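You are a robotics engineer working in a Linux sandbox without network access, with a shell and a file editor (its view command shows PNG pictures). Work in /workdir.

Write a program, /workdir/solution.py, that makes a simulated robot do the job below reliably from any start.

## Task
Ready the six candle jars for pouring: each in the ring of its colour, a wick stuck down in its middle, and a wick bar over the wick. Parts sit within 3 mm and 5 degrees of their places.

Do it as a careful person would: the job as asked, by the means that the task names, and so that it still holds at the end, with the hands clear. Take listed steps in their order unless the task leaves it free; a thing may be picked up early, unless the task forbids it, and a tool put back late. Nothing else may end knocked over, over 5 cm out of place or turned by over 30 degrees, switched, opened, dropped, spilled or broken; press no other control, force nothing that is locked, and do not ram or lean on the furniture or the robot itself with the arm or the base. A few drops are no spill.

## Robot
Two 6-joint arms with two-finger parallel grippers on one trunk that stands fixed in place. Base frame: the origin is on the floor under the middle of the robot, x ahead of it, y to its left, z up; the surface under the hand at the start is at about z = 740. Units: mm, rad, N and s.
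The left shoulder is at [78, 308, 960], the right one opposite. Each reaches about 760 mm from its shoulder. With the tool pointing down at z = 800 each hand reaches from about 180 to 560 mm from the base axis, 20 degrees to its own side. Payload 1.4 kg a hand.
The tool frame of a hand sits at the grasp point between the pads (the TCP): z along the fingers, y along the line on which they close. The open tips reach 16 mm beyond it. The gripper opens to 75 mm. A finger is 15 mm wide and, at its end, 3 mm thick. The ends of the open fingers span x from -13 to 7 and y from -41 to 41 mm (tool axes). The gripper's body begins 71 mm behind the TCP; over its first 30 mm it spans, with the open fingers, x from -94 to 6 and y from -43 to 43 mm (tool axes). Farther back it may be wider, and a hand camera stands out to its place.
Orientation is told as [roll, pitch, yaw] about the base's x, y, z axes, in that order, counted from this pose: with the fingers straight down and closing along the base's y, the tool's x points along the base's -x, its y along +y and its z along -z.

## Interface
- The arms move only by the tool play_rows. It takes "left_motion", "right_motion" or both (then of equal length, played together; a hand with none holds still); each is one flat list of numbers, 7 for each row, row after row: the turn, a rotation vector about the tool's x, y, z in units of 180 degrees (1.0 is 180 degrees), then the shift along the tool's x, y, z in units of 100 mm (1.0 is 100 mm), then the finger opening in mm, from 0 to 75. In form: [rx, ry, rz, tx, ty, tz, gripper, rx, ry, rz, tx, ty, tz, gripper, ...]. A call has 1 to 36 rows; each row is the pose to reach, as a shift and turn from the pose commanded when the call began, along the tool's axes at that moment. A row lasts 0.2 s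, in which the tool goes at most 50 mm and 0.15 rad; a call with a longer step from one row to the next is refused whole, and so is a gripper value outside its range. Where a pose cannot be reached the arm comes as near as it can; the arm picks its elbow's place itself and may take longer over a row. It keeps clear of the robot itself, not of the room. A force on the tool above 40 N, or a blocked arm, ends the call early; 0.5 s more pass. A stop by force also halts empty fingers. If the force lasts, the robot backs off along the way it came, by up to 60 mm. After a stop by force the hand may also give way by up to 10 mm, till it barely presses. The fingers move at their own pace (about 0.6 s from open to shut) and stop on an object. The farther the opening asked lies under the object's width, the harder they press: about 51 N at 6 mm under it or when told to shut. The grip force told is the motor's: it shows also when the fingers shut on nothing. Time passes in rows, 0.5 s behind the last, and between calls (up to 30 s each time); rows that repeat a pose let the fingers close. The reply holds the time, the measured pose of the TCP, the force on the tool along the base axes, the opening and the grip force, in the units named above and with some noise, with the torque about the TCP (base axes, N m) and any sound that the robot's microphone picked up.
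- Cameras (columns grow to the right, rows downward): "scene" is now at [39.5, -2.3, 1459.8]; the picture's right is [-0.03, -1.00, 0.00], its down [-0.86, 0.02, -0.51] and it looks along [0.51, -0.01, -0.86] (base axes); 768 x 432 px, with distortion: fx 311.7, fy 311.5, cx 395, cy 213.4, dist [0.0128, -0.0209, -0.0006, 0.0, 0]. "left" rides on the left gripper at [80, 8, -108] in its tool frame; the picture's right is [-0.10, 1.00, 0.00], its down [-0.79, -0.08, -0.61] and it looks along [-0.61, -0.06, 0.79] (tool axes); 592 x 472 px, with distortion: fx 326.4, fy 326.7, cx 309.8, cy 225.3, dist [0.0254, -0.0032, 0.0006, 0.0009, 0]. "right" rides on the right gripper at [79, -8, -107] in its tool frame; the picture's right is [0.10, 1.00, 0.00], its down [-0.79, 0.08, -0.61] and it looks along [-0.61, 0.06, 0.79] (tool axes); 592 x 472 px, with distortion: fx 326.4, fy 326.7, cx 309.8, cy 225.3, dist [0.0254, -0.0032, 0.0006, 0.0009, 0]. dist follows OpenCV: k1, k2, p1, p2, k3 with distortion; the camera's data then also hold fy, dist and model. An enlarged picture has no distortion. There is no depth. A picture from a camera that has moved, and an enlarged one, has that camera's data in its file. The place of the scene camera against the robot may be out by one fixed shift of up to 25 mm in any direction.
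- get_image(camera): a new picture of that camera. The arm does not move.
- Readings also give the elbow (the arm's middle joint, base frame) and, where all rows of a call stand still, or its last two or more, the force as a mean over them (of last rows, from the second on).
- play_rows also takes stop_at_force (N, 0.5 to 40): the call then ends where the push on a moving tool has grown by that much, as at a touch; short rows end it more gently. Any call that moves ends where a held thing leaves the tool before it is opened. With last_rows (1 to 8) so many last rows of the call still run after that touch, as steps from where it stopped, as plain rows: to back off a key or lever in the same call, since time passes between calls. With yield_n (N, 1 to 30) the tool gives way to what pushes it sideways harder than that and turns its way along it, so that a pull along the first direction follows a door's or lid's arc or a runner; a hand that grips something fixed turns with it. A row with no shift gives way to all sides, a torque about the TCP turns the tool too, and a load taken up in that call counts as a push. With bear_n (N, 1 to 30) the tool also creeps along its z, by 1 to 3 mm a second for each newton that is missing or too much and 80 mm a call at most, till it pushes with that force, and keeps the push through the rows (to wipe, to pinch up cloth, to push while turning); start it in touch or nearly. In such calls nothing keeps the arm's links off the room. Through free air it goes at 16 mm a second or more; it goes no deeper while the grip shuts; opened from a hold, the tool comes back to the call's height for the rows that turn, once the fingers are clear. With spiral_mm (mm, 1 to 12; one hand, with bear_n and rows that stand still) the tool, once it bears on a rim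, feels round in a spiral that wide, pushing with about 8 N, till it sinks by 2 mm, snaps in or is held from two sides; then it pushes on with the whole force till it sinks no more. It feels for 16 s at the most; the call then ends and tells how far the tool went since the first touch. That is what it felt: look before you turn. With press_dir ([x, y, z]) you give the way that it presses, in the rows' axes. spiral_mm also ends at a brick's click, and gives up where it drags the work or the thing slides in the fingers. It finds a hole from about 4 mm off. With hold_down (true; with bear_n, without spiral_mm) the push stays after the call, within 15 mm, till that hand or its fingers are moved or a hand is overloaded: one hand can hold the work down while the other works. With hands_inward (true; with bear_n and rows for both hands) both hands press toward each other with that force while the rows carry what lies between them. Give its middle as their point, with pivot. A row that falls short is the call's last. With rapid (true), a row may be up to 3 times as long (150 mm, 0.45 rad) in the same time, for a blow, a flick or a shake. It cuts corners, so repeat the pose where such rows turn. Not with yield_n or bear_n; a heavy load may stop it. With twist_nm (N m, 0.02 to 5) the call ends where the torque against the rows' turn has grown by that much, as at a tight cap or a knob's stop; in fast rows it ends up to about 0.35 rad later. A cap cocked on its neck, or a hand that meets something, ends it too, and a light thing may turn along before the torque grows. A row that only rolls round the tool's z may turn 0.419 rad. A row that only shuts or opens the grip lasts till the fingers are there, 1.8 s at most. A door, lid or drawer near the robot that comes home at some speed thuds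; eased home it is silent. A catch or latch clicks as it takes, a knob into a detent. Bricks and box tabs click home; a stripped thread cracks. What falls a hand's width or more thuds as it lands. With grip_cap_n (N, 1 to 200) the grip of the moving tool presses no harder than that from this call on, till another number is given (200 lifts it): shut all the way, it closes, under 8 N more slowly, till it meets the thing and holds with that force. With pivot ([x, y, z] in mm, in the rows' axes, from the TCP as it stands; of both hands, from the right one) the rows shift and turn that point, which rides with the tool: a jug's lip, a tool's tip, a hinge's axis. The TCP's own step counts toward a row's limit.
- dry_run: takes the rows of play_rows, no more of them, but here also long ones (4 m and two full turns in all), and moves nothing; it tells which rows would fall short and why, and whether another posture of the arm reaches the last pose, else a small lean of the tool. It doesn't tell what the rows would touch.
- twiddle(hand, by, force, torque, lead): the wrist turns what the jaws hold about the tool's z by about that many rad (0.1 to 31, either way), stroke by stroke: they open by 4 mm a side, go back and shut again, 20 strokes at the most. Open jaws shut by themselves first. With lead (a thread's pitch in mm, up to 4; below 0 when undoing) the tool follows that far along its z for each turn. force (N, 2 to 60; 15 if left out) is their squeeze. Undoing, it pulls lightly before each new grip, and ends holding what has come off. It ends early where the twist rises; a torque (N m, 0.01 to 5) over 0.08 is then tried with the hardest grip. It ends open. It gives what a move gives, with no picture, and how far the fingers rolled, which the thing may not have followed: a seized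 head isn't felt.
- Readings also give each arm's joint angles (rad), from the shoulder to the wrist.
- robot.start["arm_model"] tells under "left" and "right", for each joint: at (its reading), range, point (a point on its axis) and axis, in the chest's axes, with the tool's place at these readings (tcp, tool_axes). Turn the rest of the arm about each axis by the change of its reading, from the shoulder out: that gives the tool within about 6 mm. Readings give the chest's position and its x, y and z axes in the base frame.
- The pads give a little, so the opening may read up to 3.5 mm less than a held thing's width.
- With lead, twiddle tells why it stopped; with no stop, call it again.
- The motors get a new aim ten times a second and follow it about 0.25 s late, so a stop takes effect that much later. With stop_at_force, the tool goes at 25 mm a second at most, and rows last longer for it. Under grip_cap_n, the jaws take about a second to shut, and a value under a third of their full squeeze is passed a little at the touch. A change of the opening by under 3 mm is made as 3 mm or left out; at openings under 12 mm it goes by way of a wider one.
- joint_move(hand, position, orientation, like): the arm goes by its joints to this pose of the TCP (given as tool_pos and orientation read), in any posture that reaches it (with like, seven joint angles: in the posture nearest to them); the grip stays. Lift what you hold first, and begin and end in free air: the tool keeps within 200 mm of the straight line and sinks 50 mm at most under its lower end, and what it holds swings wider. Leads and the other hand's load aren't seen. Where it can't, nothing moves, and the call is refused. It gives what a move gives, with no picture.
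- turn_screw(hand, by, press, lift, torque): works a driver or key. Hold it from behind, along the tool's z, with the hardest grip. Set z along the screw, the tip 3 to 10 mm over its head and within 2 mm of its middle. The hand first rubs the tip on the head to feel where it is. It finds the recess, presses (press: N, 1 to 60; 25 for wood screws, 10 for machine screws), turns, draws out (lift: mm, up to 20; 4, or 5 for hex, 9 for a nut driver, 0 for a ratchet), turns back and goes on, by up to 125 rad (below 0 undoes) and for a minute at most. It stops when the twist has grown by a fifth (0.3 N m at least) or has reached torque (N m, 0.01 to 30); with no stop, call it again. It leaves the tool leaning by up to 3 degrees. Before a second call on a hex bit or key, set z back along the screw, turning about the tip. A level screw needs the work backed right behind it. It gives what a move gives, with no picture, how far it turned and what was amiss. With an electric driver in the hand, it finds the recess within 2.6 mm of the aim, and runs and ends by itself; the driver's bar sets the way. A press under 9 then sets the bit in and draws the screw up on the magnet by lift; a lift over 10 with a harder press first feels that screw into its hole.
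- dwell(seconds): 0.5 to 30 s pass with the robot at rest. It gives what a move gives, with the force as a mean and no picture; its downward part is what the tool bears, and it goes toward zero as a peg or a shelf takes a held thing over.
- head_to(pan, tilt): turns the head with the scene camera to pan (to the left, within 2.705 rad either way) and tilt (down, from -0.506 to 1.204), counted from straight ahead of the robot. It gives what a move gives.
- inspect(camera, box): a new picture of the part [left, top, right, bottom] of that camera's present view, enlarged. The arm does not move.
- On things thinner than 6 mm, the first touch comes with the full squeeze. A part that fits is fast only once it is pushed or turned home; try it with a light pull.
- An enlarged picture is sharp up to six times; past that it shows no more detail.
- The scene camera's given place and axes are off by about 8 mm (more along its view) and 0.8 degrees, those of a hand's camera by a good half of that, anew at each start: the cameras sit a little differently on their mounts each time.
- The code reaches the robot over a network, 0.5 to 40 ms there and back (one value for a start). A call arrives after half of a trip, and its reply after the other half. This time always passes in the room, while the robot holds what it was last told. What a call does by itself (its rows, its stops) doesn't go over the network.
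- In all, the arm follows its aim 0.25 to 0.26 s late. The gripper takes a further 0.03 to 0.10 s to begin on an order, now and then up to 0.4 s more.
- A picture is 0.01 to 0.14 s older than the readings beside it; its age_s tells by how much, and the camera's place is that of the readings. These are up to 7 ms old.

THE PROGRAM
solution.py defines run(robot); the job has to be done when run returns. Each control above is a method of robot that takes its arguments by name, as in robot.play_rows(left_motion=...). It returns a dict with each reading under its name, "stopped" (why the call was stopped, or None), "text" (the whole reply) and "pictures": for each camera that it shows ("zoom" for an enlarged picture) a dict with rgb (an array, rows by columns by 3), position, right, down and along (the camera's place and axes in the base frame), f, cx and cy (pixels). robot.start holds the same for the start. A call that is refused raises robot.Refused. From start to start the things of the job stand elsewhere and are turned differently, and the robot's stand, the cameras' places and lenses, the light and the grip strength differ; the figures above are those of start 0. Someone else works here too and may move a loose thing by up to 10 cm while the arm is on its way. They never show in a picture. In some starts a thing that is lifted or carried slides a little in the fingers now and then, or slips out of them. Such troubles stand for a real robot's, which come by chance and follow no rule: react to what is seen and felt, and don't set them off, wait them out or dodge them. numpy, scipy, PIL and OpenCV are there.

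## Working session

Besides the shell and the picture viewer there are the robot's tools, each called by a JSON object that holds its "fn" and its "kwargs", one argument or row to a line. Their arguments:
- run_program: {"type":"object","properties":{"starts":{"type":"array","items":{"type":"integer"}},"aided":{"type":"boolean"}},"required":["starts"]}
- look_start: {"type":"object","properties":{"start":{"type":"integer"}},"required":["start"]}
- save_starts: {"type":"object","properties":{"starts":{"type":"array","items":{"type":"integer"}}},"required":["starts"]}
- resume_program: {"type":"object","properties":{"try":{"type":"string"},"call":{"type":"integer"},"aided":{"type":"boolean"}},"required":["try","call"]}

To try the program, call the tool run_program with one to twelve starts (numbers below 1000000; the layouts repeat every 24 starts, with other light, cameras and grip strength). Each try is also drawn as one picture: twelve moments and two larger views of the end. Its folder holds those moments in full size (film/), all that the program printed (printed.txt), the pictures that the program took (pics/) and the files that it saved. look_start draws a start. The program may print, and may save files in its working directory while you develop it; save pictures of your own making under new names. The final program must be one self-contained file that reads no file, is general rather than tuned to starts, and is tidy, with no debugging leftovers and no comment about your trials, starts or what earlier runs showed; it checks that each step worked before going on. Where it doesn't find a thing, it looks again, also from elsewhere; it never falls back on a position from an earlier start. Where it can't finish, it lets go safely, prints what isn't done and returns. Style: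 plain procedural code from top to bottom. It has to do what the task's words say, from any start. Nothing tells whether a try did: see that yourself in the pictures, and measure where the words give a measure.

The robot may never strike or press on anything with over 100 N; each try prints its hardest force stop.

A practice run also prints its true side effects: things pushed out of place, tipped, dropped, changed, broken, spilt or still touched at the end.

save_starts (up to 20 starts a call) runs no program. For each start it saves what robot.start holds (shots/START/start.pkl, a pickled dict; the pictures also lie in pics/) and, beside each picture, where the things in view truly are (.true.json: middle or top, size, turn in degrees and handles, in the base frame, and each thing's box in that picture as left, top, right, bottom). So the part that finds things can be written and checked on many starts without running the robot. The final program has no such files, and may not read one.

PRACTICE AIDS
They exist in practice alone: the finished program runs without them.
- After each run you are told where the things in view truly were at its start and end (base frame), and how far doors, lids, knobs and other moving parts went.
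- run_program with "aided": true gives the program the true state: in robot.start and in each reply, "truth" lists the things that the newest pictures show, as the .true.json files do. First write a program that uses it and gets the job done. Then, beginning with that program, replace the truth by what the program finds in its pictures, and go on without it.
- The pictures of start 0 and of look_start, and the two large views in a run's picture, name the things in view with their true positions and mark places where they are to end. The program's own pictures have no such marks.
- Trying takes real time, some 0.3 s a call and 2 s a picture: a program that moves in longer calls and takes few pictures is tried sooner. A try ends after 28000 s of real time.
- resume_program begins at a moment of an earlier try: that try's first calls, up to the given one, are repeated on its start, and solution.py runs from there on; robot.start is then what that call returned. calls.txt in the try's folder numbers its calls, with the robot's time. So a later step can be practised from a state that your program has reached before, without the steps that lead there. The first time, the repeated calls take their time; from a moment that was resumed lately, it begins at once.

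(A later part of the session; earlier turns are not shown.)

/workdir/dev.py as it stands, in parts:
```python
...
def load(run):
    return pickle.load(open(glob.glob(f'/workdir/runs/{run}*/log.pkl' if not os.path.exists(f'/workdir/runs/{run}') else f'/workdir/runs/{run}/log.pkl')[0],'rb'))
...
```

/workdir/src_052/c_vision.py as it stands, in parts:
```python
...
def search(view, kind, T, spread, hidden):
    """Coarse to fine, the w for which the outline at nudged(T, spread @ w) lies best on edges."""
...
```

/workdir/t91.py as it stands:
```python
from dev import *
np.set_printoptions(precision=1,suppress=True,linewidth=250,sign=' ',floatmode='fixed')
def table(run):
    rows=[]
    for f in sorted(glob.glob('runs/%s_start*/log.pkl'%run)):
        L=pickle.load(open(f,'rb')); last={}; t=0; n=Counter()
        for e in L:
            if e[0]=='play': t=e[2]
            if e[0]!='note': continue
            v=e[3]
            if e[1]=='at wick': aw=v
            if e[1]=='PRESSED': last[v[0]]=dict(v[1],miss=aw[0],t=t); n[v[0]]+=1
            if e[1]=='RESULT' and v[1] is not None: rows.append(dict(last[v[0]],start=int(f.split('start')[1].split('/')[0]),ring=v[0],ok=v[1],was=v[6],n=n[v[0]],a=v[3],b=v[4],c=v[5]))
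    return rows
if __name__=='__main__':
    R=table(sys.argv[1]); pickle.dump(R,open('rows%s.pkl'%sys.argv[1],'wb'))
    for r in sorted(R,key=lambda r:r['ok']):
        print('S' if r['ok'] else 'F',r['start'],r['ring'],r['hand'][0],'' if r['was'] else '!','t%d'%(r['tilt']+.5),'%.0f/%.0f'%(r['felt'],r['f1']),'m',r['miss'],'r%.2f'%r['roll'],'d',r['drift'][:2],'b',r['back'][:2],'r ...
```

```bash
cd /workdir; cat > t94.py <<'E'
from dev import *
np.set_printoptions(precision=0,suppress=True,linewidth=250,floatmode='fixed')
for f in sorted(glob.glob('runs/%s_start*/log.pkl'%sys.argv[1])):
    L=pickle.load(open(f,'rb'))
    print(f[5:16])
    for e in L:
        if e[0]=='note' and e[1]=='RESULT' and e[3][1] is False:
            v=e[3]; print('   ',v[0],'before',v[2],'a',v[3],'b',v[4],'c',v[5],v[6])
E
python3 t94.py 053; ls runs/053_start56; python3 t91.py 053
```

```text
053_start48
    0 before None a [nan nan nan nan nan] b [nan nan nan nan nan] c [nan nan nan nan nan] True
053_start49
    5 before None a [nan nan nan nan nan] b [nan nan nan nan nan] c [nan nan nan nan nan] True
053_start50
    5 before None a [nan nan nan nan nan] b [nan nan nan nan nan] c [nan nan nan nan nan] True
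053_start51
    3 before None a [nan nan nan nan nan] b [nan nan nan nan nan] c [nan nan nan nan nan] True
    1 before [-1.  0.  0.] a [ 0.  0. 20.  1.  1.] b [ 2. 20.  8. 46. 46.] c [ 2.  8. 20.  1.  1.] False
053_start52
    2 before None a [nan nan nan nan nan] b [nan nan nan nan nan] c [nan nan nan nan nan] True
    1 before [0. 2. 0.] a [ 1.  2. 20.  1.  1.] b [ 1. 19.  9. 46. 46.] c [ 1.  9. 20.  1.  2.] True
053_start53
    4 before None a [nan nan nan nan nan] b [nan nan nan nan nan] c [nan nan nan nan nan] True
053_start54
    3 before None a [nan nan nan nan nan] b [nan nan nan nan nan] c [nan nan nan nan nan] True
053_start55
    3 before None a [nan nan nan nan nan] b [nan nan nan nan nan] c [nan nan nan nan nan] True
    2 before [0. 1. 0.] a [ 1.  0. 20.  2.  2.] b [ 3. 20.  8. 45. 46.] c [ 3.  8. 20.  2.  2.] False
053_start56
    5 before [-2.  1.  0.] a [-1.  1. 20.  1.  1.] b [-1. 20.  9. 45. 46.] c [-1.  8. 20.  1.  1.] True
    4 before None a [nan nan nan nan nan] b [nan nan nan nan nan] c [nan nan nan nan nan] True
    0 before [0. 0. 0.] a [-1. -7. 21.  9.  1.] b [ -1. -21.   9.  39.  46.] c [-1. -8. 21.  7.  1.] True
    2 before [ 0. -1.  0.] a [-1. -1. 20.  1.  1.] b [ 3. 20.  9. 43. 46.] c [ 2.  9. 20.  2.  1.] True
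    1 before [0. 1. 0.] a [ 1.  2. 20.  2.  2.] b [ 2. 19.  8. 45. 46.] c [ 1.  8. 20.  2.  2.] True
053_start57
    5 before None a [nan nan nan nan nan] b [nan nan nan nan nan] c [nan nan nan nan nan] True
053_start58
    4 before None a [nan nan nan nan nan] b [nan nan nan nan nan] c [nan nan nan nan nan] True
    1 before [-2.  0.  0.] a [-2.  0. 20.  1.  1.] b [  0. -20.   9.  46.  46.] c [ 0. -8. 20.  1.  1.] True
053_start59
    0 before None a [nan nan nan nan nan] b [nan nan nan nan nan] c [nan nan nan nan nan] True
calls.txt
film
film.png
log.pkl
notes.txt
pics
printed.txt
solution.py
F 48 0 r  t33 14/8 m [-0.1 -0.1 -1.1] r0.01 d [ 0.2  0.0] b [-0.1 -0.3] rel [-2.3  0.5 -2.8] dq3 [ 0  0  9  0  2 -3] h-1.4
F 49 5 r  t5 14/8 m [ 0.1 -0.1  0.1] r-0.07 d [ 0.2 -0.3] b [ 0.1  0.0] rel [-0.3 -0.6  1.5] dq3 [-2 -2 -2  2 -4  0] h0.6
F 50 5 l  t25 14/8 m [-0.1 -0.3  1.0] r-0.14 d [ 0.4  0.1] b [-0.3  0.2] rel [-3.2 -0.4 -2.8] dq3 [ 3 -1 11  1 -2  0] h0.8
F 51 3 l  t25 14/9 m [-0.4  0.1  0.2] r-0.18 d [ 0.2 -0.3] b [-0.2 -0.4] rel [ 0.1 -0.8  1.2] dq3 [ 2 -2 -1  2 -4  2] h0.6
F 51 1 l ! t40 12/7 m [ 0.7 -0.1  2.5] r-0.14 d [-0.4 -0.1] b [-0.0 -0.3] rel [ 0.5 -0.5  1.2] dq3 [-1 -1 -1  0 -2  4] h3.7
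F 52 2 r  t33 12/8 m [-0.5  0.2  1.3] r-0.04 d [ 0.7 -0.1] b [ 0.5  0.0] rel [-2.7  0.1 -2.8] dq3 [ 1 -2 11 -1  0 -1] h2.3
F 52 1 r  t40 11/8 m [ 1.5  0.4  2.5] r0.05 d [ 0.7  0.3] b [ 1.1  0.3] rel [-3.5  0.1 -3.0] dq3 [  2   0   4  10   1   2] h2.1
F 53 4 l  t25 15/8 m [ 1.9  0.3  2.1] r-0.06 d [-0.0 -0.2] b [-0.1  0.0] rel [-0.7 -0.3  1.0] dq3 [-1 -1 -2  6 -1  0] h1.7
F 54 3 l  t25 15/9 m [ 2.1 -0.3  3.0] r-0.11 d [ 0.1 -0.0] b [-0.2 -0.0] rel [-0.9  0.0 -1.8] dq3 [ 0 -2 10 -7  1  2] h3.7
F 55 3 l  t25 14/8 m [ 0.9 -0.2  2.5] r0.07 d [ 0.2 -0.1] b [ 0.1 -0.3] rel [-1.9 -0.1 -2.1] dq3 [ 1 -3 14 -7  0  1] h3.5
F 55 2 r ! t25 12/8 m [ 1.3 -0.3  1.4] r-0.04 d [-0.2  0.2] b [-0.1  0.4] rel [-2.2  1.1  0.5] dq3 [-2 -3  1 10  2 -1] h2.5
F 56 5 r  t25 15/6 m [-0.1  0.3  1.1] r0.06 d [ 0.7  0.0] b [-0.1  0.1] rel [-5.9 -0.3 -2.2] dq3 [-1 -1  5 18  0  0] h0.6
F 56 4 l  t25 15/9 m [ 0.2 -0.0 -0.1] r-0.12 d [ 0.1  0.0] b [ 0.2 -0.1] rel [-0.5 -0.4 -0.8] dq3 [ 1 -1  6 -5 -1  2] h0.2
F 56 0 l  t25 16/5 m [ 0.8  0.3  0.2] r0.13 d [ 0.3 -0.2] b [ 0.6 -0.4] rel [-0.8 -0.1 -2.2] dq3 [ 2  2  3 -2  0  0] h0.2
F 56 2 r  t33 11/7 m [ 1.3  0.3  3.2] r-0.06 d [-0.2 -0.1] b [-0.2 -0.2] rel [-3.4 -0.4 -1.2] dq3 [ 0  4 -9 23 -1  0] h2.2
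F 56 1 l  t33 14/8 m [ 1.7  0.1  2.3] r-0.08 d [ 0.7 -0.2] b [ 1.2 -0.2] rel [-0.4 -0.5  0.1] dq3 [ 1  0 -1  4 -2  2] h2.5
F 57 5 r  t25 14/7 m [ 1.6  0.2  1.2] r-0.01 d [ 0.2 -0.3] b [ 0.1 -0.2] rel [ 0.6 -0.7  1.2] dq3 [-1 -1 -2  1 -4  0] h0.6
F 58 4 r  t25 13/8 m [ 2.3  0.1  1.6] r0.09 d [-0.2 -0.1] b [-0.0 -0.2] rel [-1.8 -0.2 -2.4] dq3 [ 1  2  5 -1 -1  0] h0.9
F 58 1 r  t33 13/9 m [-0.3  0.4 -0.4] r0.01 d [ 0.2 -0.1] b [-0.3 -0.2] rel [-2.1 -0.4 -1.2] dq3 [ 0 -2  7  1 -2  0] h-1.1
F 59 0 r  t33 10/6 m [ 0.4  0.1  1.0] r-0.01 d [ 0.2 -0.4] b [ 0.7 -0.3] rel [-0.3 -0.6  2.2] dq3 [-2 -5  0  3 -3  2] h2.1
S 48 3 l  t25 15/8 m [ 0.5 -0.1  0.5] r0.08 d [ 0.1  0.1] b [ 0.4  0.2] rel [-2.0  0.1 -0.6] dq3 [ 0 -2  4  4  0  0] h0.5
S 48 5 r  t5 16/10 m [ 1.0 -0.1  1.1] r-0.08 d [ 0.1  0.1] b [-0.0  0.1] rel [ 0.8  0.2  0.6] dq3 [-2 -1 -1 -1  1  0] h0.9
S 48 4 r  t5 14/7 m [ 0.8  0.2  0.0] r0.02 d [-0.1 -0.0] b [-0.1  0.0] rel [-0.2  0.4 -0.7] dq3 [ 0 -4 10 -8  2  0] h0.2
S 48 2 r  t25 16/9 m [ 1.1  0.4  2.1] r0.05 d [ 0.6  0.3] b [ 0.5  0.1] rel [-4.0  0.1 -5.5] dq3 [-1  4 12  0  0  0] h1.8
S 48 1 r  t25 14/10 m [ 1.8 -0.2  1.8] r0.02 d [ 0.3  0.3] b [-0.3  0.3] rel [-1.9  0.9 -4.3] dq3 [-1  9 -2  6  2  0] h1.8
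S 49 3 l  t5 14/7 m [ 0.0  0.2  0.8] r-0.13 d [ 0.2  0.3] b [-0.0  0.1] rel [-0.8  0.5 -0.3] dq3 [-2  1 -1  3  4  0] h1.1
S 49 4 l  t25 14/10 m [ 0.2  0.1 -0.6] r0.06 d [ 0.6 -0.1] b [ 0.1  0.4] rel [-3.6  2.1 -6.1] dq3 [-1  6 12 -2  3 -5] h-1.3
S 49 2 r  t25 14/8 m [-0.4 -0.4  1.3] r-0.04 d [ 0.7 -0.2] b [ 0.5 -0.1] rel [ 2.5 -0.5  4.2] dq3 [ -2   1 -17   9  -3   0] h2.1
S 49 1 l  t33 12/9 m [-0.7  0.3 -5.1] r0.06 d [ 0.3 -0.0] b [ 0.3 -0.2] rel [-1.6  0.6 -2.4] dq3 [ 1 -3 15 -9  2 -2] h-4.3
S 50 3 l  t5 14/8 m [-0.4  0.0  0.8] r-0.04 d [ 0.6 -0.2] b [ 0.7 -0.3] rel [-1.5 -0.0  0.3] dq3 [ 1 -1  2  4  0  0] h0.6
S 50 4 l  t25 15/8 m [-0.0  0.0 -0.1] r0.13 d [ 0.1 -0.2] b [-0.2  0.2] rel [ 0.3  0.2  0.0] dq3 [-2  0  0 -2  1  0] h-0.2
S 50 0 l  t25 14/7 m [ 1.2 -0.1  2.6] r0.02 d [ 0.6  0.2] b [ 0.1 -0.1] rel [-1.1 -0.0 -0.1] dq3 [ 0  0 -1  6  0  0] h3.1
S 50 2 r  t33 12/10 m [ 1.1  0.3  0.3] r-0.08 d [-0.3 -0.1] b [ 0.4  0.2] rel [-2.4 -0.1 -6.8] dq3 [ 0  9  6 -1  0 -2] h0.0
S 50 1 l  t33 13/7 m [ 0.9  0.2 -0.9] r0.18 d [ 0.6  0.2] b [ 0.2 -0.1] rel [-0.8 -0.2  0.3] dq3 [ 1 -1  0  4  0  2] h-1.1
S 51 5 r  t5 14/9 m [ 0.3  0.4  1.2] r-0.08 d [ 0.1 -0.4] b [ 0.1 -0.2] rel [-0.7 -0.1  0.2] dq3 [  1   9 -16  16   1  -2] h1.4
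S 51 4 r  t25 15/8 m [ 1.5  0.1  3.2] r-0.07 d [ 0.2  0.1] b [-0.2  0.0] rel [-0.1 -0.0 -0.8] dq3 [ 0 -1  5 -5  0  0] h2.7
S 51 0 l  t33 14/8 m [ 0.1  0.0  1.0] r0.01 d [ 0.7  0.1] b [ 0.1  0.1] rel [ 1.4 -0.4  2.4] dq3 [-2 -3 -1 -3 -2  0] h1.7
S 51 2 r  t25 14/7 m [-0.1  0.1 -1.0] r-0.17 d [-0.1 -0.0] b [-0.6 -0.2] rel [-1.5 -0.0  0.8] dq3 [ 1 -1 -3 10  0  0] h-0.5
S 52 3 l  t25 13/9 m [ 0.0 -0.1 -1.9] r0.05 d [ 0.5 -0.1] b [ 0.4 -0.0] rel [ 0.5 -0.1  2.1] dq3 [ 1 -4  1 -1  0  0] h-2.5
S 52 5 r  t25 15/8 m [ 1.4 -0.2  1.4] r-0.09 d [ 0.0 -0.1] b [-0.2  0.4] rel [ 0.9  0.0  1.2] dq3 [-2 -1 -2 -1  0  0] h0.8
S 52 4 r  t25 15/9 m [-0.1  0.1  0.2] r-0.13 d [ 0.4  0.4] b [ 0.3  0.2] rel [ 0.5 -0.1  1.1] dq3 [ 0 -1 -1  0 -1  0] h-0.3
S 52 0 l  t40 12/9 m [ 3.3 -0.4  2.3] r-0.19 d [ 0.5 -0.2] b [ 0.7 -0.1] rel [ 1.0 -0.3 -0.6] dq3 [  0  -1   8 -13  -2   0] h2.8
S 53 3 l  t5 16/9 m [ 0.9 -0.1  1.9] r-0.01 d [ 0.2  0.1] b [-0.0 -0.2] rel [-2.7 -0.2 -1.2] dq3 [ 0 -2 10  1 -1  0] h1.6
S 53 5 l  t25 15/10 m [ 0.6 -0.4  0.2] r-0.18 d [-0.1 -0.3] b [-0.4  0.0] rel [-3.3  0.1 -5.1] dq3 [ 1  8  1  8  0  2] h0.6
S 53 0 l  t25 15/8 m [ 0.5  0.2  2.5] r-0.10 d [ 0.8 -0.0] b [ 0.6 -0.1] rel [-0.4  0.0 -1.7] dq3 [ -2  -2  11 -10   0   0] h2.9
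S 53 2 r  t33 13/8 m [ 1.3 -0.0  3.2] r0.01 d [ 0.3 -0.2] b [ 0.4 -0.4] rel [-0.7 -0.7  1.8] dq3 [-1 -5  2  3 -2  0] h5.3
S 53 1 l  t33 12/7 m [-0.8  0.3  0.1] r0.09 d [ 0.8  0.2] b [ 0.4  0.0] rel [-1.5  0.0  0.3] dq3 [ 0  0 -3 10  0  0] h0.9
S 54 5 r  t25 15/8 m [ 1.4 -0.2  0.8] r0.02 d [-0.2 -0.3] b [-0.5 -0.4] rel [-0.1  0.1 -1.0] dq3 [ 0  1  2 -2  1  2] h-0.1
S 54 4 r  t25 13/7 m [-0.4 -0.0  0.3] r-0.03 d [ 0.2 -0.0] b [-0.3  0.2] rel [-3.1 -0.4 -2.3] dq3 [ 0 -2 10  0 -2  0] h-0.2
S 54 0 l  t46 11/9 m [ 1.6 -0.0  1.9] r0.00 d [ 0.1 -0.2] b [ 0.3 -0.1] rel [-1.7  0.3 -3.3] dq3 [ 0  5 -1  7  3  2] h2.3
S 54 2 r  t33 14/9 m [ 0.2 -0.5  0.7] r-0.02 d [ 0.4 -0.2] b [ 0.1  0.0] rel [-1.0  0.5  0.5] dq3 [ 0 -4  5  1  1  0] h1.7
S 54 1 r  t40 11/8 m [-0.1 -0.4 -0.1] r-0.16 d [ 0.2  0.0] b [-0.2 -0.1] rel [-0.1 -0.3  1.8] dq3 [ 1 -4  0  2 -2  0] h-0.8
S 55 5 r  t5 15/9 m [-0.7 -0.2 -0.2] r-0.07 d [ 0.9 -0.0] b [ 0.7 -0.2] rel [ 0.4  0.1  1.5] dq3 [-2 -3 -1  1  0  0] h-0.2
S 55 4 r  t5 14/8 m [ 1.8  0.5  0.1] r0.13 d [ 0.5 -0.0] b [ 0.1  0.2] rel [-1.0 -0.1 -2.2] dq3 [-1  1  8 -6  0  0] h-0.7
S 55 0 l  t40 11/9 m [ 0.6 -0.3  1.7] r0.08 d [ 0.6  0.2] b [ 0.5  0.4] rel [-0.0 -0.1  1.0] dq3 [ 3 -3  1  0  0  2] h1.2
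S 55 1 r  t25 11/7 m [ 0.8  0.0  0.6] r0.11 d [ 0.8 -0.1] b [ 0.7 -0.0] rel [ 1.8 -0.0  3.8] dq3 [ -2   2 -19  14   0   0] h0.5
S 56 3 l  t5 15/9 m [ 1.0  0.1 -1.2] r-0.13 d [-0.1  0.1] b [-0.2 -0.0] rel [ 0.6  0.0  0.2] dq3 [ 2  2 -4  1  0  0] h-1.3
S 57 3 l  t5 16/10 m [ 0.5  0.1  0.1] r0.08 d [ 0.5 -0.1] b [ 0.5 -0.1] rel [-1.3 -0.2 -0.3] dq3 [ 0  2 -2  7 -1  0] h-0.2
S 57 4 r  t33 13/10 m [ 2.2 -0.1  1.7] r0.03 d [ 0.2  0.0] b [ 0.2  0.0] rel [ 0.6 -0.7  2.2] dq3 [ 0 -4 -1  0 -4  2] h2.8
S 57 0 l  t25 15/8 m [ 1.3  0.1  2.0] r-0.03 d [ 0.7  0.1] b [ 0.3  0.1] rel [-0.4 -0.1 -0.4] dq3 [ 1  0  2 -1  0  0] h2.1
S 57 2 r  t33 12/10 m [ 1.2 -0.1  2.3] r0.01 d [ 0.6 -0.1] b [ 0.6 -0.2] rel [-0.1 -0.8  0.8] dq3 [ 0  2 -8  8 -4  2] h1.6
S 57 1 l  t33 15/9 m [ 0.0  0.0  0.7] r0.07 d [ 0.5  0.1] b [ 0.6 -0.2] rel [-0.1 -0.1 -0.6] dq3 [ 0  3 -4  4  0  1] h0.4
S 58 3 r  t25 15/8 m [ 1.9 -0.2  2.3] r-0.08 d [ 0.9  0.0] b [ 0.5 -0.3] rel [ 0.7  0.1  1.5] dq3 [-2 -2 -1  0  0  0] h3.2
S 58 5 r  t5 16/9 m [ 1.5 -0.1  2.8] r0.07 d [ 0.1 -0.1] b [ 0.1 -0.1] rel [ 0.2 -0.0  0.7] dq3 [ 0 -3  2 -2  0  0] h2.9
S 58 0 l  t33 14/9 m [ 1.9 -0.1  2.9] r-0.11 d [ 0.3 -0.4] b [ 0.4 -0.2] rel [-1.3 -0.2  0.7] dq3 [-1 -5  5  2  0  2] h2.8
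S 58 2 r  t25 16/10 m [ 0.6  0.2  1.3] r-0.14 d [ 0.1 -0.0] b [ 0.1 -0.1] rel [-2.3 -0.4 -1.1] dq3 [ 2  2 -3 11 -2  0] h0.6
S 59 3 r  t25 11/8 m [ 1.8  0.3  1.5] r-0.09 d [-0.0 -0.4] b [ 0.0  0.3] rel [-5.5 -0.3 -3.0] dq3 [-1 -1  9 10  0  4] h1.1
S 59 5 r  t5 13/9 m [-0.3 -0.2 -0.9] r-0.14 d [ 0.9 -0.0] b [ 0.0 -0.4] rel [ 0.0  0.1  2.5] dq3 [-3 -7  0  2  1  0] h-1.7
S 59 4 r  t5 13/8 m [ 1.0  0.3  0.8] r-0.16 d [ 0.4  0.0] b [ 0.2  0.1] rel [ 0.1 -0.7  2.2] dq3 [-2 -6  1  2  0  0] h0.2
S 59 2 r  t25 12/9 m [ 1.8  0.1  2.8] r0.06 d [ 0.5  0.0] b [-0.1 -0.1] rel [ 0.3 -0.2  3.3] dq3 [ 0 -6 -2  4 -2 -2] h3.4
S 59 1 r  t25 12/8 m [ 1.9 -0.0  1.0] r0.08 d [ 0.8 -0.1] b [ 0.1 -0.0] rel [ 1.2 -0.4  0.4] dq3 [-3  1 -2 -3 -2  0] h-0.2
```

```bash
cd /workdir; cat > t95.py <<'E'
from dev import *
L=pickle.load(open('runs/053_start48/log.pkl','rb'))
E=[e for e in L if e[0]=='end truth'][0][1]
for t in E: print(t['name'],t['centre'],t.get('tilt'))
S=[e for e in L if e[0]=='start truth'][0][1]
print()
for t in S: print(t['name'],t['centre'])
looks=[]
for e in L:
    if e[0]=='look': looks.append(e)
    if e[0]=='note' and e[1]=='RESULT' and e[3][0]==0:
        print(len(looks),[(t['name'],t['centre']) for t in looks[-2][7]])
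E
python3 t95.py; cat runs/053_start48/printed.txt | tail -5; cat acc.py; cat dev.py | head -80
```

```text
candle jar [566.0, -110.0, 782.0] 0
tabbed wick [474.0, -202.0, 802.0] 0
wick bar [566.0, -18.0, 815.0] 0
candle jar [566.0, -202.0, 782.0] 0
tabbed wick [475.0, -110.0, 802.0] 0
wick bar [565.0, -109.0, 815.0] 0
candle jar [473.0, -202.0, 782.0] 0
tabbed wick [473.0, -19.0, 802.0] 0
wick bar [474.0, -109.0, 815.0] 0
candle jar [566.0, -18.0, 782.0] 0
tabbed wick [567.0, -203.0, 802.0] 0
wick bar [567.0, -202.0, 815.0] 0
candle jar [474.0, -18.0, 782.0] 0
tabbed wick [567.0, -111.0, 802.0] 0
wick bar [474.0, -18.0, 815.0] 0
candle jar [474.0, -110.0, 782.0] 0

candle jar [517.0, 211.0, 770.0]
tabbed wick [377.0, -306.0, 789.0]
wick bar [559.0, -293.0, 747.0]
candle jar [303.0, -108.0, 770.0]
tabbed wick [359.0, -363.0, 789.0]
wick bar [562.0, -372.0, 747.0]
candle jar [685.0, 166.0, 770.0]
tabbed wick [340.0, -420.0, 789.0]
wick bar [663.0, -318.0, 747.0]
candle jar [578.0, 342.0, 770.0]
tabbed wick [434.0, -324.0, 789.0]
wick bar [560.0, -430.0, 747.0]
candle jar [350.0, 404.0, 770.0]
tabbed wick [416.0, -381.0, 789.0]
wick bar [656.0, -503.0, 747.0]
candle jar [402.0, 80.0, 770.0]
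196 [('candle jar', [566.0, -110.0, 782.0]), ('tabbed wick', [262.0, -152.0, 790.0]), ('wick bar', [433.0, 42.0, 926.0]), ('candle jar', [566.0, -202.0, 782.0]), ('tabbed wick', [360.0, 169.0, 790.0]), ('wick bar', [565.0, -109.0, 815.0]), ('candle jar', [262.0, -152.0, 770.0]), ('tabbed wick', [261.0, 106.0, 790.0]), ('wick bar', [360.0, 170.0, 803.0]), ('candle jar', [431.0, 66.0, 904.0]), ('tabbed wick', [567.0, -203.0, 802.0]), ('wick bar', [567.0, -202.0, 815.0]), ('candle jar', [262.0, 108.0, 770.0]), ('tabbed wick', [567.0, -111.0, 802.0]), ('wick bar', [262.0, 109.0, 803.0]), ('candle jar', [359.0, 169.0, 770.0])]
Setback: the wick is not seen in its jar.
Setback: the wick is not seen at its place.
job time 1475
bonds  3S 5S 4S 0FAIL 2S 1S
from dev import *
NAME={'candle jar':'jar','tabbed wick':'wick','wick bar':'bar'}
def final(L):
    E=[e for e in L if e[0]=='end truth']
    if not E: return None
    board=things_at(L,1e9)[1]; R=apply(board,RINGS); T=E[0][1]; out={}
    J=np.array([t['centre'][:2] for t in T if t['name']=='candle jar' and t['centre'][2]==782 or t['centre'][2]==783])
    best=min(((np.sum(np.minimum(4,np.linalg.norm(J[:,None]-(R[:,:2]+j-r),axis=2).min(1))),tuple(j-r)) for j in J for r in R[:,:2] if np.linalg.norm(j-r)<45))
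    off=np.array(best[1]); D=J[:,None]-(R[:,:2]+off); near=np.linalg.norm(D,axis=2)<5
    C=(J[np.where(near)[0]]-(RINGS[np.where(near)[1],:2])).mean(0); R=RINGS[:,:2]+C
    for t in T:
        d=np.array(t['centre'][:2])-R; k=np.argmin(np.linalg.norm(d,axis=1))
        if np.linalg.norm(d[k])<15: out[NAME[t['name']],k]=np.r_[d[k],t['centre'][2]-{'jar':782,'wick':802,'bar':815}[NAME[t['name']]],wrap((t['yaw']-90)*DEG,np.pi)/DEG*(t['name']=='wick bar'),t['tilt']]
    return out
def measures(L):
    V=views_of(L); M={}
    for e in L:
        if e[0]=='note' and e[1]=='MOVE' and e[3][2] is not None: M[e[3][0],e[3][2]]=dict(hand=[],scene=[],late=[])
        if e[0]=='note' and e[1]=='measure' and (e[3][0],e[3][1]) in M:
            k,r=e[3][:2]; m=M[k,r]; src='scene' if V[e[2]][0]=='scene' else 'hand'
            if src=='scene' and k=='wick' and ('bar',r) in M: src='late'
            m[src].append(np.r_[e[3][3],e[3][4],e[3][5]])
    return M
if __name__=='__main__':
    rows={}
    for run in sorted(x.split('/')[1] for a in sys.argv[1:] for x in glob.glob('runs/%s_*/log.pkl'%a)):
        L=load(run); F=final(L); M=measures(L)
        if not F: continue
        s=''
        for k in KINDS:
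            v=[(r,F[k,r]) for r in range(6) if (k,r) in F]
            rel=[np.linalg.norm(f[:2]-F['jar',r][:2]) for r,f in v if ('jar',r) in F]
            if v: s+=' %s n%d abs%.1f rel%.1f z%d turn%d tilt%d |'%(k,len(v),max(np.linalg.norm(f[:2]) for r,f in v),max(rel),max(abs(f[2]) for r,f in v),max(abs(f[3]) for r,f in v),max(f[4] for r,f in v))
            for r,f in v:
                rows.setdefault((k,'true'),[]).append(f[:2])
                for src in ('hand','scene','late'):
                    m=M.get((k,r),{}).get(src)
                    if m: rows.setdefault((k,src),[]).append((m[0] if src=='hand' else np.median(m,0))[:2]-f[:2])
        print(run,s)
    for k in sorted(rows):
        a=np.array(rows[k]); print(k,len(a),'mean',a.mean(0),'sd',a.std(0),'max',np.sort(np.linalg.norm(a,axis=1))[-3:])
import glob,json,pickle,time,sys,os
def source(): return ''.join(open(f).read() for f in sorted(glob.glob('/workdir/src/[a-z]_*.py')))
exec(compile(source(),'sol','exec'))
np.set_printoptions(precision=2,suppress=True,linewidth=190)
def loadpic(path):
    p=json.load(open(path+'.json')); p['rgb']=cv2.imread(path+'.png')[:,:,::-1].copy(); return p
def draw(view,items,scale=2,crop=None,raw=None):
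    im=(view.rgb if raw is None else raw).clip(0,255).astype(np.uint8)[:,:,::-1].copy()
    im[view.masked>0]=im[view.masked>0]//2+np.uint8([60,0,0])
    im=cv2.resize(im,None,fx=scale,fy=scale,interpolation=cv2.INTER_CUBIC); allp=[]
    for it in items:
        kind,T=it[:2]; hid=view.masked if len(it)<3 or it[2] is None else view.masked|it[2]
        l,t=visible_outline(view,kind,T,hid)
        if not len(l): continue
        px,n=image_outline(view,apply(T,l),t@T[:3,:3].T); o=edge_offsets(view,px,n,1.5); allp.append(px)
        for p,k in zip((px+.5)*scale-.5,o): cv2.circle(im,tuple(int(v*16) for v in p),20,(0,255,0) if abs(k)<1 else (0,0,255),-1,cv2.LINE_AA,4)
    if crop and allp:
        a=np.vstack(allp); lo=np.maximum(0,(a.min(0)-crop)*scale).astype(int); hi=((a.max(0)+crop)*scale).astype(int); im=im[lo[1]:hi[1],lo[0]:hi[0]]
    return im
def sheet(ims,out,cols,w,h=None):
    h=h or int(w*.8); cells=[]
    for im in ims:
        lab=None
        if isinstance(im,tuple): im,lab=im
        s=min(w/im.shape[1],h/im.shape[0]); m=cv2.resize(im,None,fx=s,fy=s,interpolation=cv2.INTER_AREA)[:h,:w]
        c=np.zeros((h,w,3),np.uint8); c[:m.shape[0],:m.shape[1]]=m
        if lab: cv2.putText(c,lab,(3,14),0,.5,(0,0,0),3); cv2.putText(c,lab,(3,14),0,.5,(0,255,255),1)
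        cells.append(c)
    while len(cells)%cols: cells.append(np.zeros((h,w,3),np.uint8))
    cv2.imwrite(out,np.vstack([np.hstack(cells[i:i+cols]) for i in range(0,len(cells),cols)]))
LOG=[]
def truth(start):
    T={}
    for k in (start%24,start%24+24):
        for f in glob.glob(f'/workdir/shots/{k}/pics/*.true.json'):
            for t in json.load(open(f))['things']: T[(t['name'],tuple(t['centre']))]=t
    return list(T.values())

exec(open('/workdir/devtools.py').read())
NOTES_FILE='/dev/null'
def load(run):
    return pickle.load(open(glob.glob(f'/workdir/runs/{run}*/log.pkl' if not os.path.exists(f'/workdir/runs/{run}') else f'/workdir/runs/{run}/log.pkl')[0],'rb'))
def unpack(p):
    return dict(p,rgb=cv2.imdecode(p['rgb'],1))
def views_of(L): return [e for e in L if e[0] in ('look','scene')]
def get_view(e):
    if e[0]=='scene':
        p=unpack(e[1]); v=make_view(p); v.camera=e[2]
    else:
        p=unpack(e[2]); v=make_view(p); v.camera,v.tool=e[4],e[5]; v.masked=cover(v,[apply(v.tool,x) for x in hand_pieces(e[1],e[6])[:3]])
    v.raw=p['rgb']; return v
def pictures(L,ids,crop=None,scale=2,marks=True):
    V=views_of(L); ims=[]
    for i in ids:
        v=get_view(V[i]); items=[(e[3][0],e[3][2]) for e in L if e[0]=='note' and e[2]==i and len(e[3])>2 and np.shape(e[3][2])==(4,4) and isinstance(e[3][0],str)]
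        if not marks: v.masked[:]=0; items=[]
        im=draw(v,items,scale,crop,raw=v.raw); ims.append((im[::-1,::-1] if V[i][0]=='look' else im,str(i)))
    return ims
def show(run,ids,cols=3,w=520,h=None,crop=None,out='v/a.png',**k):
    sheet(pictures(load(run),ids,crop,**k),out,cols,w,h)

def things_at(L,t):
    now=0; best=None
    for e in L:
        if e[0]=='play': now=e[2]
        if e[0]=='things' and now<=t+0.5: best=e
    return pickle.loads(best[1])
def scene_at(L,t):
    th,board,cards,poster,cals=things_at(L,t)
    arms=[SimpleNamespace(hand=h,calibration=c,slack=0.0,q=None,grip=75.0,hold=None) for h,c in zip(SIDE,cals)]
    for a in arms: a.q=parked(a)
    return SimpleNamespace(things=th,board=board,cards=cards,poster=poster,arms=arms,setbacks=[],misses=[],tries=Counter())
def list_things(L,t,kind=None):
    for x in things_at(L,t)[0]:
        if kind in (None,x.kind): print(x.kind,brief(x.pose),x.ring,x.good,'m%.1f s%.2f'%(x.merit,getattr(x,'support',0)))
def truth_track(L,name,near,r=150):
    now=0; last=None
    for e in L:
        if e[0]=='play': now=e[2]
        if e[0]=='look' and e[7]:
```

```bash
cd /workdir; cat > t96.py <<'E'
from dev import *
import re
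np.set_printoptions(precision=1,suppress=True,linewidth=250,sign=' ',floatmode='fixed')
for f in sorted(glob.glob('runs/%s_start*/log.pkl'%sys.argv[1])):
    L=pickle.load(open(f,'rb')); P=[]; G={'left':[],'right':[]}; W={'left':[],'right':[]}; dts=[]
    for e in L:
        if e[0]=='play': P.append(e)
        if e[0]=='note' and e[1]=='PRESSED':
            p=P[-3]; txt=p[8]['text']; h=p[1]
            G[h].append(float(re.search(h+r'_grasp_force: ([-\d.]+)',txt).group(1))); W[h].append([P[-4][6],P[-3][6],P[-2][6],P[-1][6]]); dts.append([P[-1][2]-P[-2][2],P[-4][2]-P[-5][2]])
    print(f[5:16],*['%s g%.0f w%s'%(h[0],np.median(G[h]),np.median(W[h],0)) for h in G if G[h]],np.percentile(dts,[10,50,90],axis=0).T.ravel())
print(P[-1][8]['text'])
E
python3 t96.py 053; grep -n "PINCH\b.*=\|PINCH_HEIGHT.*=\|def press_stance" -A0 src/*.py; sed -n '/^def pinch_pose/,/^def side_stance/p' src/f_plan.py
```

```text
053_start48 l g51 w[  1.4   1.4   1.4  18.2] r g51 w[  1.4   1.4   1.4  17.5] [ 2.0  2.2  2.6  2.3  2.4  2.4]
053_start49 l g57 w[  1.6   1.6   1.6  18.3] r g57 w[  1.2   1.6   1.6  18.3] [ 1.8  2.3  2.4  2.2  2.3  2.3]
053_start50 l g53 w[  1.4   1.4   1.4  17.4] r g53 w[  1.3   1.3   1.3  18.2] [ 1.9  2.4  2.4  2.2  2.3  2.3]
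053_start51 l g56 w[  1.6   1.6   1.6  18.6] r g56 w[  1.2   1.2   1.2  18.3] [ 1.9  2.4  2.5  2.2  2.3  2.4]
053_start52 l g50 w[  1.5   1.5   1.5  17.5] r g50 w[  1.5   1.5   1.5  17.5] [ 2.0  2.4  2.5  2.3  2.3  2.4]
053_start53 l g55 w[  1.5   1.5   1.5  18.2] r g55 w[  1.5   1.5   1.5  17.5] [ 1.9  2.4  2.5  2.2  2.3  2.3]
053_start54 l g57 w[  1.5   1.5   1.5  18.5] r g57 w[  1.5   1.5   1.5  18.5] [ 1.9  2.4  2.5  2.3  2.3  2.3]
053_start55 l g51 w[  1.4   1.4   1.4  17.3] r g51 w[  1.4   1.4   1.4  17.3] [ 1.9  2.4  2.5  2.3  2.3  2.4]
053_start56 l g56 w[  1.5   1.5   1.5  18.5] r g56 w[  1.4   1.4   1.4  18.4] [ 1.9  2.4  2.5  2.3  2.3  2.4]
053_start57 l g54 w[  1.3   1.3   1.3  18.3] r g54 w[  1.5   1.5   1.5  18.5] [ 1.9  2.4  2.5  2.3  2.3  2.4]
053_start58 l g52 w[  1.5   1.5   1.5  18.0] r g52 w[  1.5   1.5   1.5  17.5] [ 2.0  2.1  2.5  2.3  2.4  2.4]
053_start59 r g56 w[  1.6   1.6   1.6  18.6] [ 1.8  2.4  2.4  2.2  2.3  2.3]
time_s: 1735.2
left_tool_pos: [263.6, 350.7, 1126.3]
left_orientation: [-0.001, -0.552, 0.251]
left_wrist_force: [-0.6, 0.2, 0.4]
left_wrist_torque: [0.02, 0.0, 0.0]
left_width: 67.9
left_grasp_force: 0.1
left_joint angles: [-0.244, -0.394, 0.0, 1.567, 1.417, 1.571, 0.005]
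left_elbow: [-19.0, 280.1, 1204.0]
right_tool_pos: [257.5, -67.7, 870.1]
right_orientation: [-0.173, -0.747, 2.003]
right_wrist_force: [0.6, 1.0, -1.7]
right_wrist_torque: [-0.1, 0.02, -0.11]
right_width: 68.5
right_grasp_force: 0.0
right_joint angles: [0.628, -0.031, 0.0, 2.409, 0.374, 0.899, -1.169]
right_elbow: [68.8, -292.9, 1224.0]
right joints allow a turn about the tool's z of: [3.491, -0.873]
chest position: [0.0, -0.0, 960.0]
chest axes: [[1.0, 0.0, 0.0], [0.0, 1.0, 0.0], [0.0, 0.0, 1.0]]
head pan, tilt: [-0.002, 0.981]
src/f_plan.py:18:PINCH, PINCH_HEIGHT = np.array([1.5, 0, 12.0]), 80.0  # where the fingertips hold a wick's end to press it down
--
src/f_plan.py:166:def press_stance(scene, wick):
--
src/g_hands.py:375:    note("PRESSED", None, wick.ring, dict(force=force, f0=f0, felt=felt, f1=f1, drift=drift @ H, back=back @ H, roll=roll, h=start[2] - 26, rel=(apply(tool_pose(arm), PINCH) - held) @ H, tilt=np.arccos(-stance.tool[2, 2]) / DEG, bend=elbow_bend(q0) / DEG, grip=(q1 - q0) * 1e3, dq=(q2 - q1) * 1e3, dq2=(q3 - q2) * 1e3, dq3=(arm.q - q3) * 1e3, q=q0, hand=arm.hand))  # DEV
def pinch_pose(T, R):
    """The pose of the tool, turned to R, in which the fingertips are at the end of a wick at T."""
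    return pose(apply(T, PINCH_HEIGHT * EZ), R) @ pose(-PINCH)


def press_stance(scene, wick):
    """The best stance for pinching a seated wick's end. At some tilts the wrist can't be levelled without shifting it."""
    columns, found = obstacles(scene, wick), []
    for arm, tilt in product(scene.arms, TILTS[np.abs(TILTS - 15 * DEG) > 5 * DEG]):
        for _, yaw, _, _ in ways_round(arm, "wick", wick.pose, "press"):
            tool = pinch_pose(wick.pose, tool_axes(yaw, tilt))
            cost = stance_cost(arm, tool, PRESS_LIFT, (PRESS_OPENING, THICKNESS["wick"]), columns)
            cost += (tilt / 0.5) ** 2 + (joints_for(arm, tool)[4] / 0.15) ** 2 + tried_before(scene, tool)
            if cost < np.inf:
                found.append(SimpleNamespace(arm=arm, tool=tool, lift=PRESS_LIFT, opening=PRESS_OPENING, cost=cost))
    return cheapest(found)


def side_stance(scene, arm, T, sight):
```

```bash
cd /workdir; cat exp27h.py; ls runs | sed 's/_start.*//' | sort | uniq -c | tail -22; tail -30 runs/053_start56/calls.txt | cut -c1-200
```

```text
def seat_one(scene,kind,ring):
    for _ in range(4):
        if is_done(scene,kind,ring) or (kind=='wick' and seated(scene,kind,ring)): return
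        parkall(scene)
        if not seated(scene,kind,ring): survey(scene)
        things = [t for t in of_kind(scene, kind) if not t.good]
        if seated(scene,kind,ring): things=[seated(scene,kind,ring)]
        make_move(scene, move_to(scene, kind, ring, things, [ways_to_take(scene, t) for t in things]))
def session(scene,wick,force,back,tries,nudge):
    global PRESS,HOLD_BACK,PRESS_TRIES,WELL_CENTRED
    PRESS,HOLD_BACK,PRESS_TRIES,WELL_CENTRED=force,back,tries,(-1 if nudge else 1.5); scene.setbacks=[]
    note('TRIAL',None,wick.ring,force,back,tries)
    try: press_wick(scene,wick)
    except Trouble as t: note('SETBACK',None,str(t))
def run(robot):
    cv2.setNumThreads(1)
    scene = SimpleNamespace(robot=robot, arms=[make_arm(robot, hand) for hand in SIDE], things=[], cards=[], setbacks=[], misses=[], tries=Counter())
    set_up(scene); rng=np.random.default_rng(int(abs(robot.start["left_tool_pos"][0]) * 10)); ring=[0,1,2,3,5,0,2,4][rng.integers(8)]; out=''
    try:
        seat_one(scene,'jar',ring); seat_one(scene,'wick',ring); wick=seated(scene,'wick',ring)
        LOG.append(("things", pickle.dumps([scene.things, scene.board, scene.cards, scene.poster, [a.calibration for a in scene.arms]])))
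        for n,back in enumerate(rng.permutation([0,0,6,6])):
            session(scene,wick,13.0,back,1,n>0)
            out+=' %d%s'%(back,'fS'[tilt_test(scene,ring)]); save_log()
        session(scene,wick,8.0,0,3,True); out+=' ok%d'%wick.stuck
        wick.good=True; seat_one(scene,'bar',ring)
        out+=' N%s'%tilt_test(scene,ring,False)
    except Exception as e:
        import traceback; print(traceback.format_exc()[-300:])
    print(ring,out); save_log()
      1 032
      1 033
      1 034
      1 035
      1 036
      1 037
      1 038
      1 039
      1 040
     12 041
      1 042
      1 043
      1 044
     12 045
      1 046
      1 047
     12 048
     12 049
      1 050
     10 051
     12 052
     12 053
1248 1722.2 s play_rows
1249 1723.6 s play_rows
1250 1724.8 s play_rows
1251 1726.5 s play_rows
1252 1731.4 s play_rows
1253 1732.2 s joint_move
1254 1732.2 s inspect
1255 1737.5 s play_rows
1256 1738.6 s dwell
1257 1738.6 s get_image
1258 1740.4 s play_rows
1259 1741.3 s play_rows
1260 1742.6 s play_rows
1261 1744.2 s play_rows
1262 1746.4 s play_rows
1263 1747.9 s play_rows
1264 1751.7 s play_rows
1265 1752.7 s dwell
1266 1752.8 s get_image
1267 1756.2 s play_rows
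1268 1757.2 s dwell
1269 1757.2 s get_image
1270 1760.6 s play_rows
1271 1761.6 s dwell
1272 1761.7 s get_image
1273 1764.8 s play_rows
1274 1766.3 s play_rows
1275 1767.3 s play_rows
1276 1768.4 s play_rows
1277 1770.2 s play_rows
```

```bash
cd /workdir; sed -n '/^def press_once/,/^def check_wick/p' src_052/g_hands.py; for d in runs/052_start* runs/051_start*; do echo $d $(tail -1 $d/printed.txt); done; diff <(sed -n '/^def press_once/,/^def check_wick/p' runs/051_start3/solution.py 2>/dev/null) <(sed -n '/^def press_once/,/^def check_wick/p' runs/052_start3/solution.py) | head -40; grep -n "PRESS_OPENING.*=\|PRESS_LIFT.*=" src/*.py; sed -n 1,40p src/b_shapes.py
```

```text
def press_once(scene, wick, stance):
    """Pinches a seated wick's end and presses it down; tells whether it was pressed hard and straight enough."""
    arm = stance.arm
    reach_for_wick(scene, wick, stance)
    start = pinch_place(scene, arm, wick.ring)
    q0 = arm.q.copy()  # DEV
    grip(arm, "wick")
    q1, f0, roll = arm.q.copy(), arm.force[2], tool_pose(arm)[2, 1] / DEG  # DEV
    foot = PINCH - PINCH_HEIGHT * tool_pose(arm)[2, :3]
    bear_down(arm, foot, PRESS)
    drift, felt = (pinch_place(scene, arm, wick.ring) - start) * [1, 1, 0], arm.force[2]
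    q2 = arm.q.copy()  # DEV
    if HOLD_BACK: bear_down(arm, foot, HOLD_BACK); note("held back", None, (pinch_place(scene, arm, wick.ring) - start) @ rz(heading(-stance.tool[:3, 0])), arm.force[2])  # DEV
    height, arm.grip = apply(tool_pose(arm), PINCH)[2], stance.opening
    held = apply(tool_pose(arm), PINCH)  # DEV
    relax(arm, EASE + int(abs(np.sum((arm.command - arm.q)[1:4])) > 0.42))
    plunge = height - apply(tool_pose(arm), PINCH)[2]
    wick.pose = shifted(wick.pose, drift)
    note("PRESSED", None, wick.ring, PRESS, f0, felt, drift @ rz(heading(-stance.tool[:3, 0])), roll, HOLD_BACK, start[2] - 26, (apply(tool_pose(arm), PINCH) - held) @ rz(heading(-stance.tool[:3, 0])), np.arccos(-stance.tool[2, 2]) / DEG, elbow_bend(q0) / DEG, (q1 - q0) * 1e3, (q2 - q1) * 1e3, plunge)  # DEV
    on_bar = plunge > PLUNGE_ALLOWED and seated(scene, "bar", wick.ring)
    return felt > 0.6 * PRESS and np.linalg.norm(drift) < DRIFT_ALLOWED and not on_bar


def check_wick(scene, arm, wick):
runs/052_start0 2
runs/052_start1 0 0S 0S 6S 6S ok1 NFalse
runs/052_start10 4 0S 0S 6S 6S ok1 NTrue
runs/052_start11 3 0S 6S 0S 6S ok1 NTrue
runs/052_start19 0 0S 6S 0S 6S ok1 NFalse
runs/052_start2 4
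runs/052_start3 0 6S 0S 6f 0f ok0 NFalse
runs/052_start4 0 0f 6f 0f 6f ok1 NFalse
runs/052_start5 1 0S 6S 6S 0S ok0 NFalse
runs/052_start6 3 0S 0S 6S 6S ok1 NFalse
runs/052_start7 2 6S 0S 0S 6S ok1 NFalse
runs/052_start8 4 0S 0S 6S 6S ok1 NFalse
runs/051_start0 2 8- 11- 5- 11- 8++w-
runs/051_start1 0 8- 5- 8! 11- 11-
runs/051_start10 4 8- 11- 11+- 8- 5-
runs/051_start19 0 8- 11- 8- 5- 11-
runs/051_start2 4 5- 8- 11- 11+- 8-
runs/051_start3 0 11- 11- 5- 8- 8-
runs/051_start4 0 5-! 8- 11- 8-
runs/051_start5 1 5- 11- 11- 8- 8-
runs/051_start7 2 11- 8- 11+- 8- 5-
runs/051_start8 4 8+- 11- 8- 5- 11-
2,12c2,4
<     """Pinches a standing wick's end and presses it down; tells whether it was pressed hard and straight enough.
< 
<     The glue lets go if the wick is tilted by half a degree, so the fingers open while they still bear on it.
<     """
<     arm, pinch_point = stance.arm, PINCH + [0, stance.arm.aside, 0]
<     slide(arm, shifted(stance.tool, 6 * EZ))
<     seen = see_wick(scene, look(arm), wick.ring)
<     goal = apply((seen.shown + seen.goal) / 2, PINCH_HEIGHT * EZ)
<     miss = aim(arm, pinch_point, goal, 0.45, 0.2 * DEG)
<     sink(arm, pinch_point, goal[2])
<     play(arm, [arm.q + arm.bias] * 2)
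---
>     """Pinches a seated wick's end and presses it down; tells whether it was pressed hard and straight enough."""
>     arm = stance.arm
>     reach_for_wick(scene, wick, stance)
15,24c7,19
<     set_grip(arm, 0)
<     check_grip(arm, "wick")
<     q1, f0, roll, off = arm.q.copy(), arm.force[2], tool_pose(arm)[2, 1] / DEG, apply(tool_pose(arm), pinch_point) - goal  # DEV
<     bear_down(arm, PINCH - PINCH_HEIGHT * tool_pose(arm)[2, :3], PRESS)
<     drift, felt = pinch_place(scene, arm, wick.ring) - start, arm.force[2]
<     held, q2 = apply(tool_pose(arm), PINCH), arm.q.copy()  # DEV
<     arm.grip = stance.opening
<     play(arm, np.linspace(arm.command, arm.q + arm.bias, 3)[1:])
<     plunge = goal[2] - apply(tool_pose(arm), PINCH)[2]
<     note("PRESSED", None, wick.ring, PRESS, f0, felt, drift @ upright(seated(scene, "jar", wick.ring).pose)[:3, :3].T @ rz(heading(-stance.tool[:3, 0])), roll, miss, off, apply(tool_pose(arm), PINCH) - held, np.arccos(-stance.tool[2, 2]) / DEG, elbow_bend(q0) / DEG, (q1 - q0) * 1e3, (q2 - q1) * 1e3, plunge)  # DEV
---
>     grip(arm, "wick")
>     q1, f0, roll = arm.q.copy(), arm.force[2], tool_pose(arm)[2, 1] / DEG  # DEV
>     foot = PINCH - PINCH_HEIGHT * tool_pose(arm)[2, :3]
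>     bear_down(arm, foot, PRESS)
>     drift, felt = (pinch_place(scene, arm, wick.ring) - start) * [1, 1, 0], arm.force[2]
>     q2 = arm.q.copy()  # DEV
>     if HOLD_BACK: bear_down(arm, foot, HOLD_BACK); note("held back", None, (pinch_place(scene, arm, wick.ring) - start) @ rz(heading(-stance.tool[:3, 0])), arm.force[2])  # DEV
>     height, arm.grip = apply(tool_pose(arm), PINCH)[2], stance.opening
>     held = apply(tool_pose(arm), PINCH)  # DEV
>     relax(arm, EASE + int(abs(np.sum((arm.command - arm.q)[1:4])) > 0.42))
>     plunge = height - apply(tool_pose(arm), PINCH)[2]
>     wick.pose = shifted(wick.pose, drift)
src/f_plan.py:19:PRESS_OPENING, PRESS_LIFT = 18.0, 30.0
src/f_plan.py:175:                found.append(SimpleNamespace(arm=arm, tool=tool, lift=PRESS_LIFT, opening=PRESS_OPENING, cost=cost))
# ---------------------------------------------------------------- shapes
# A part's origin is the middle of its underside, the board's and the card's the middle of its top.

TABLE = 740.0
BOARD_HALF, BOARD_TOP = np.array([95.0, 140.0]), 760.0
CARD_HALF, CARD_TOP = np.array([95.0, 55.0]), 745.0
RINGS = np.array([[x, y, 0] for x in (46.0, -46.0) for y in (92.0, 0.0, -92.0)])
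RING_OUTER, POCKET_RADIUS, POCKET_DEPTH = 37.0, 29.0, 8.0
JAR_RADIUS, JAR_BORE, JAR_HEIGHT, JAR_FLOOR = 28.0, 25.0, 60.0, 6.0
TAB_RADIUS, TAB_HEIGHT, WICK_RADIUS, WICK_HEIGHT = 10.0, 1.9, 1.4, 88.0
BAR_HALF, BAR_HEIGHT, BOSS_HALF, BOSS_HEIGHT = np.array([38.0, 8.5]), 14.0, np.array([22.0, 8.5]), 4.0
SLOT_HALF = np.array([8.0, 3.5])
JAR_FLANK, JAR_FOOT = (26.9, 27.8), 26.0


def circle(radius, z, count):
    a = (np.arange(count) + 0.5) * 2 * np.pi / count
    return np.c_[radius * np.cos(a), radius * np.sin(a), np.full(count, z)]


def prism(radius, low, high, count=16):
    return np.vstack([circle(radius, low, count), circle(radius, high, count)])


def block(half, low, high):
    return np.array([[x * half[0], y * half[1], z] for x in (-1, 1) for y in (-1, 1) for z in (low, high)])


# The corners of each shape's convex pieces.
PIECES = {
    "jar": [prism(JAR_RADIUS, 0, JAR_HEIGHT, 24)],
    "wick": [prism(TAB_RADIUS, 0, TAB_HEIGHT, 12), prism(WICK_RADIUS, 0, WICK_HEIGHT, 4)],
    "bar": [block(BAR_HALF, BOSS_HEIGHT, BAR_HEIGHT), block(BOSS_HALF, 0, BOSS_HEIGHT)],
}


def hand_pieces(hand, width):
    """Both fingers, the gripper's body, its motor, the camera's stalk and the camera, in tool axes."""
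    profile = [(6, 16, 2.5), (-3, 15, 2.5), (6, 0, 5), (-18, 0, 5), (6, -64, 26), (-60, -44, 12), (-80, -64, 12)]
    fingers = [np.array([[x, side * (width / 2 + t), z] for x, z, thick in profile for t in (0, thick)])
```

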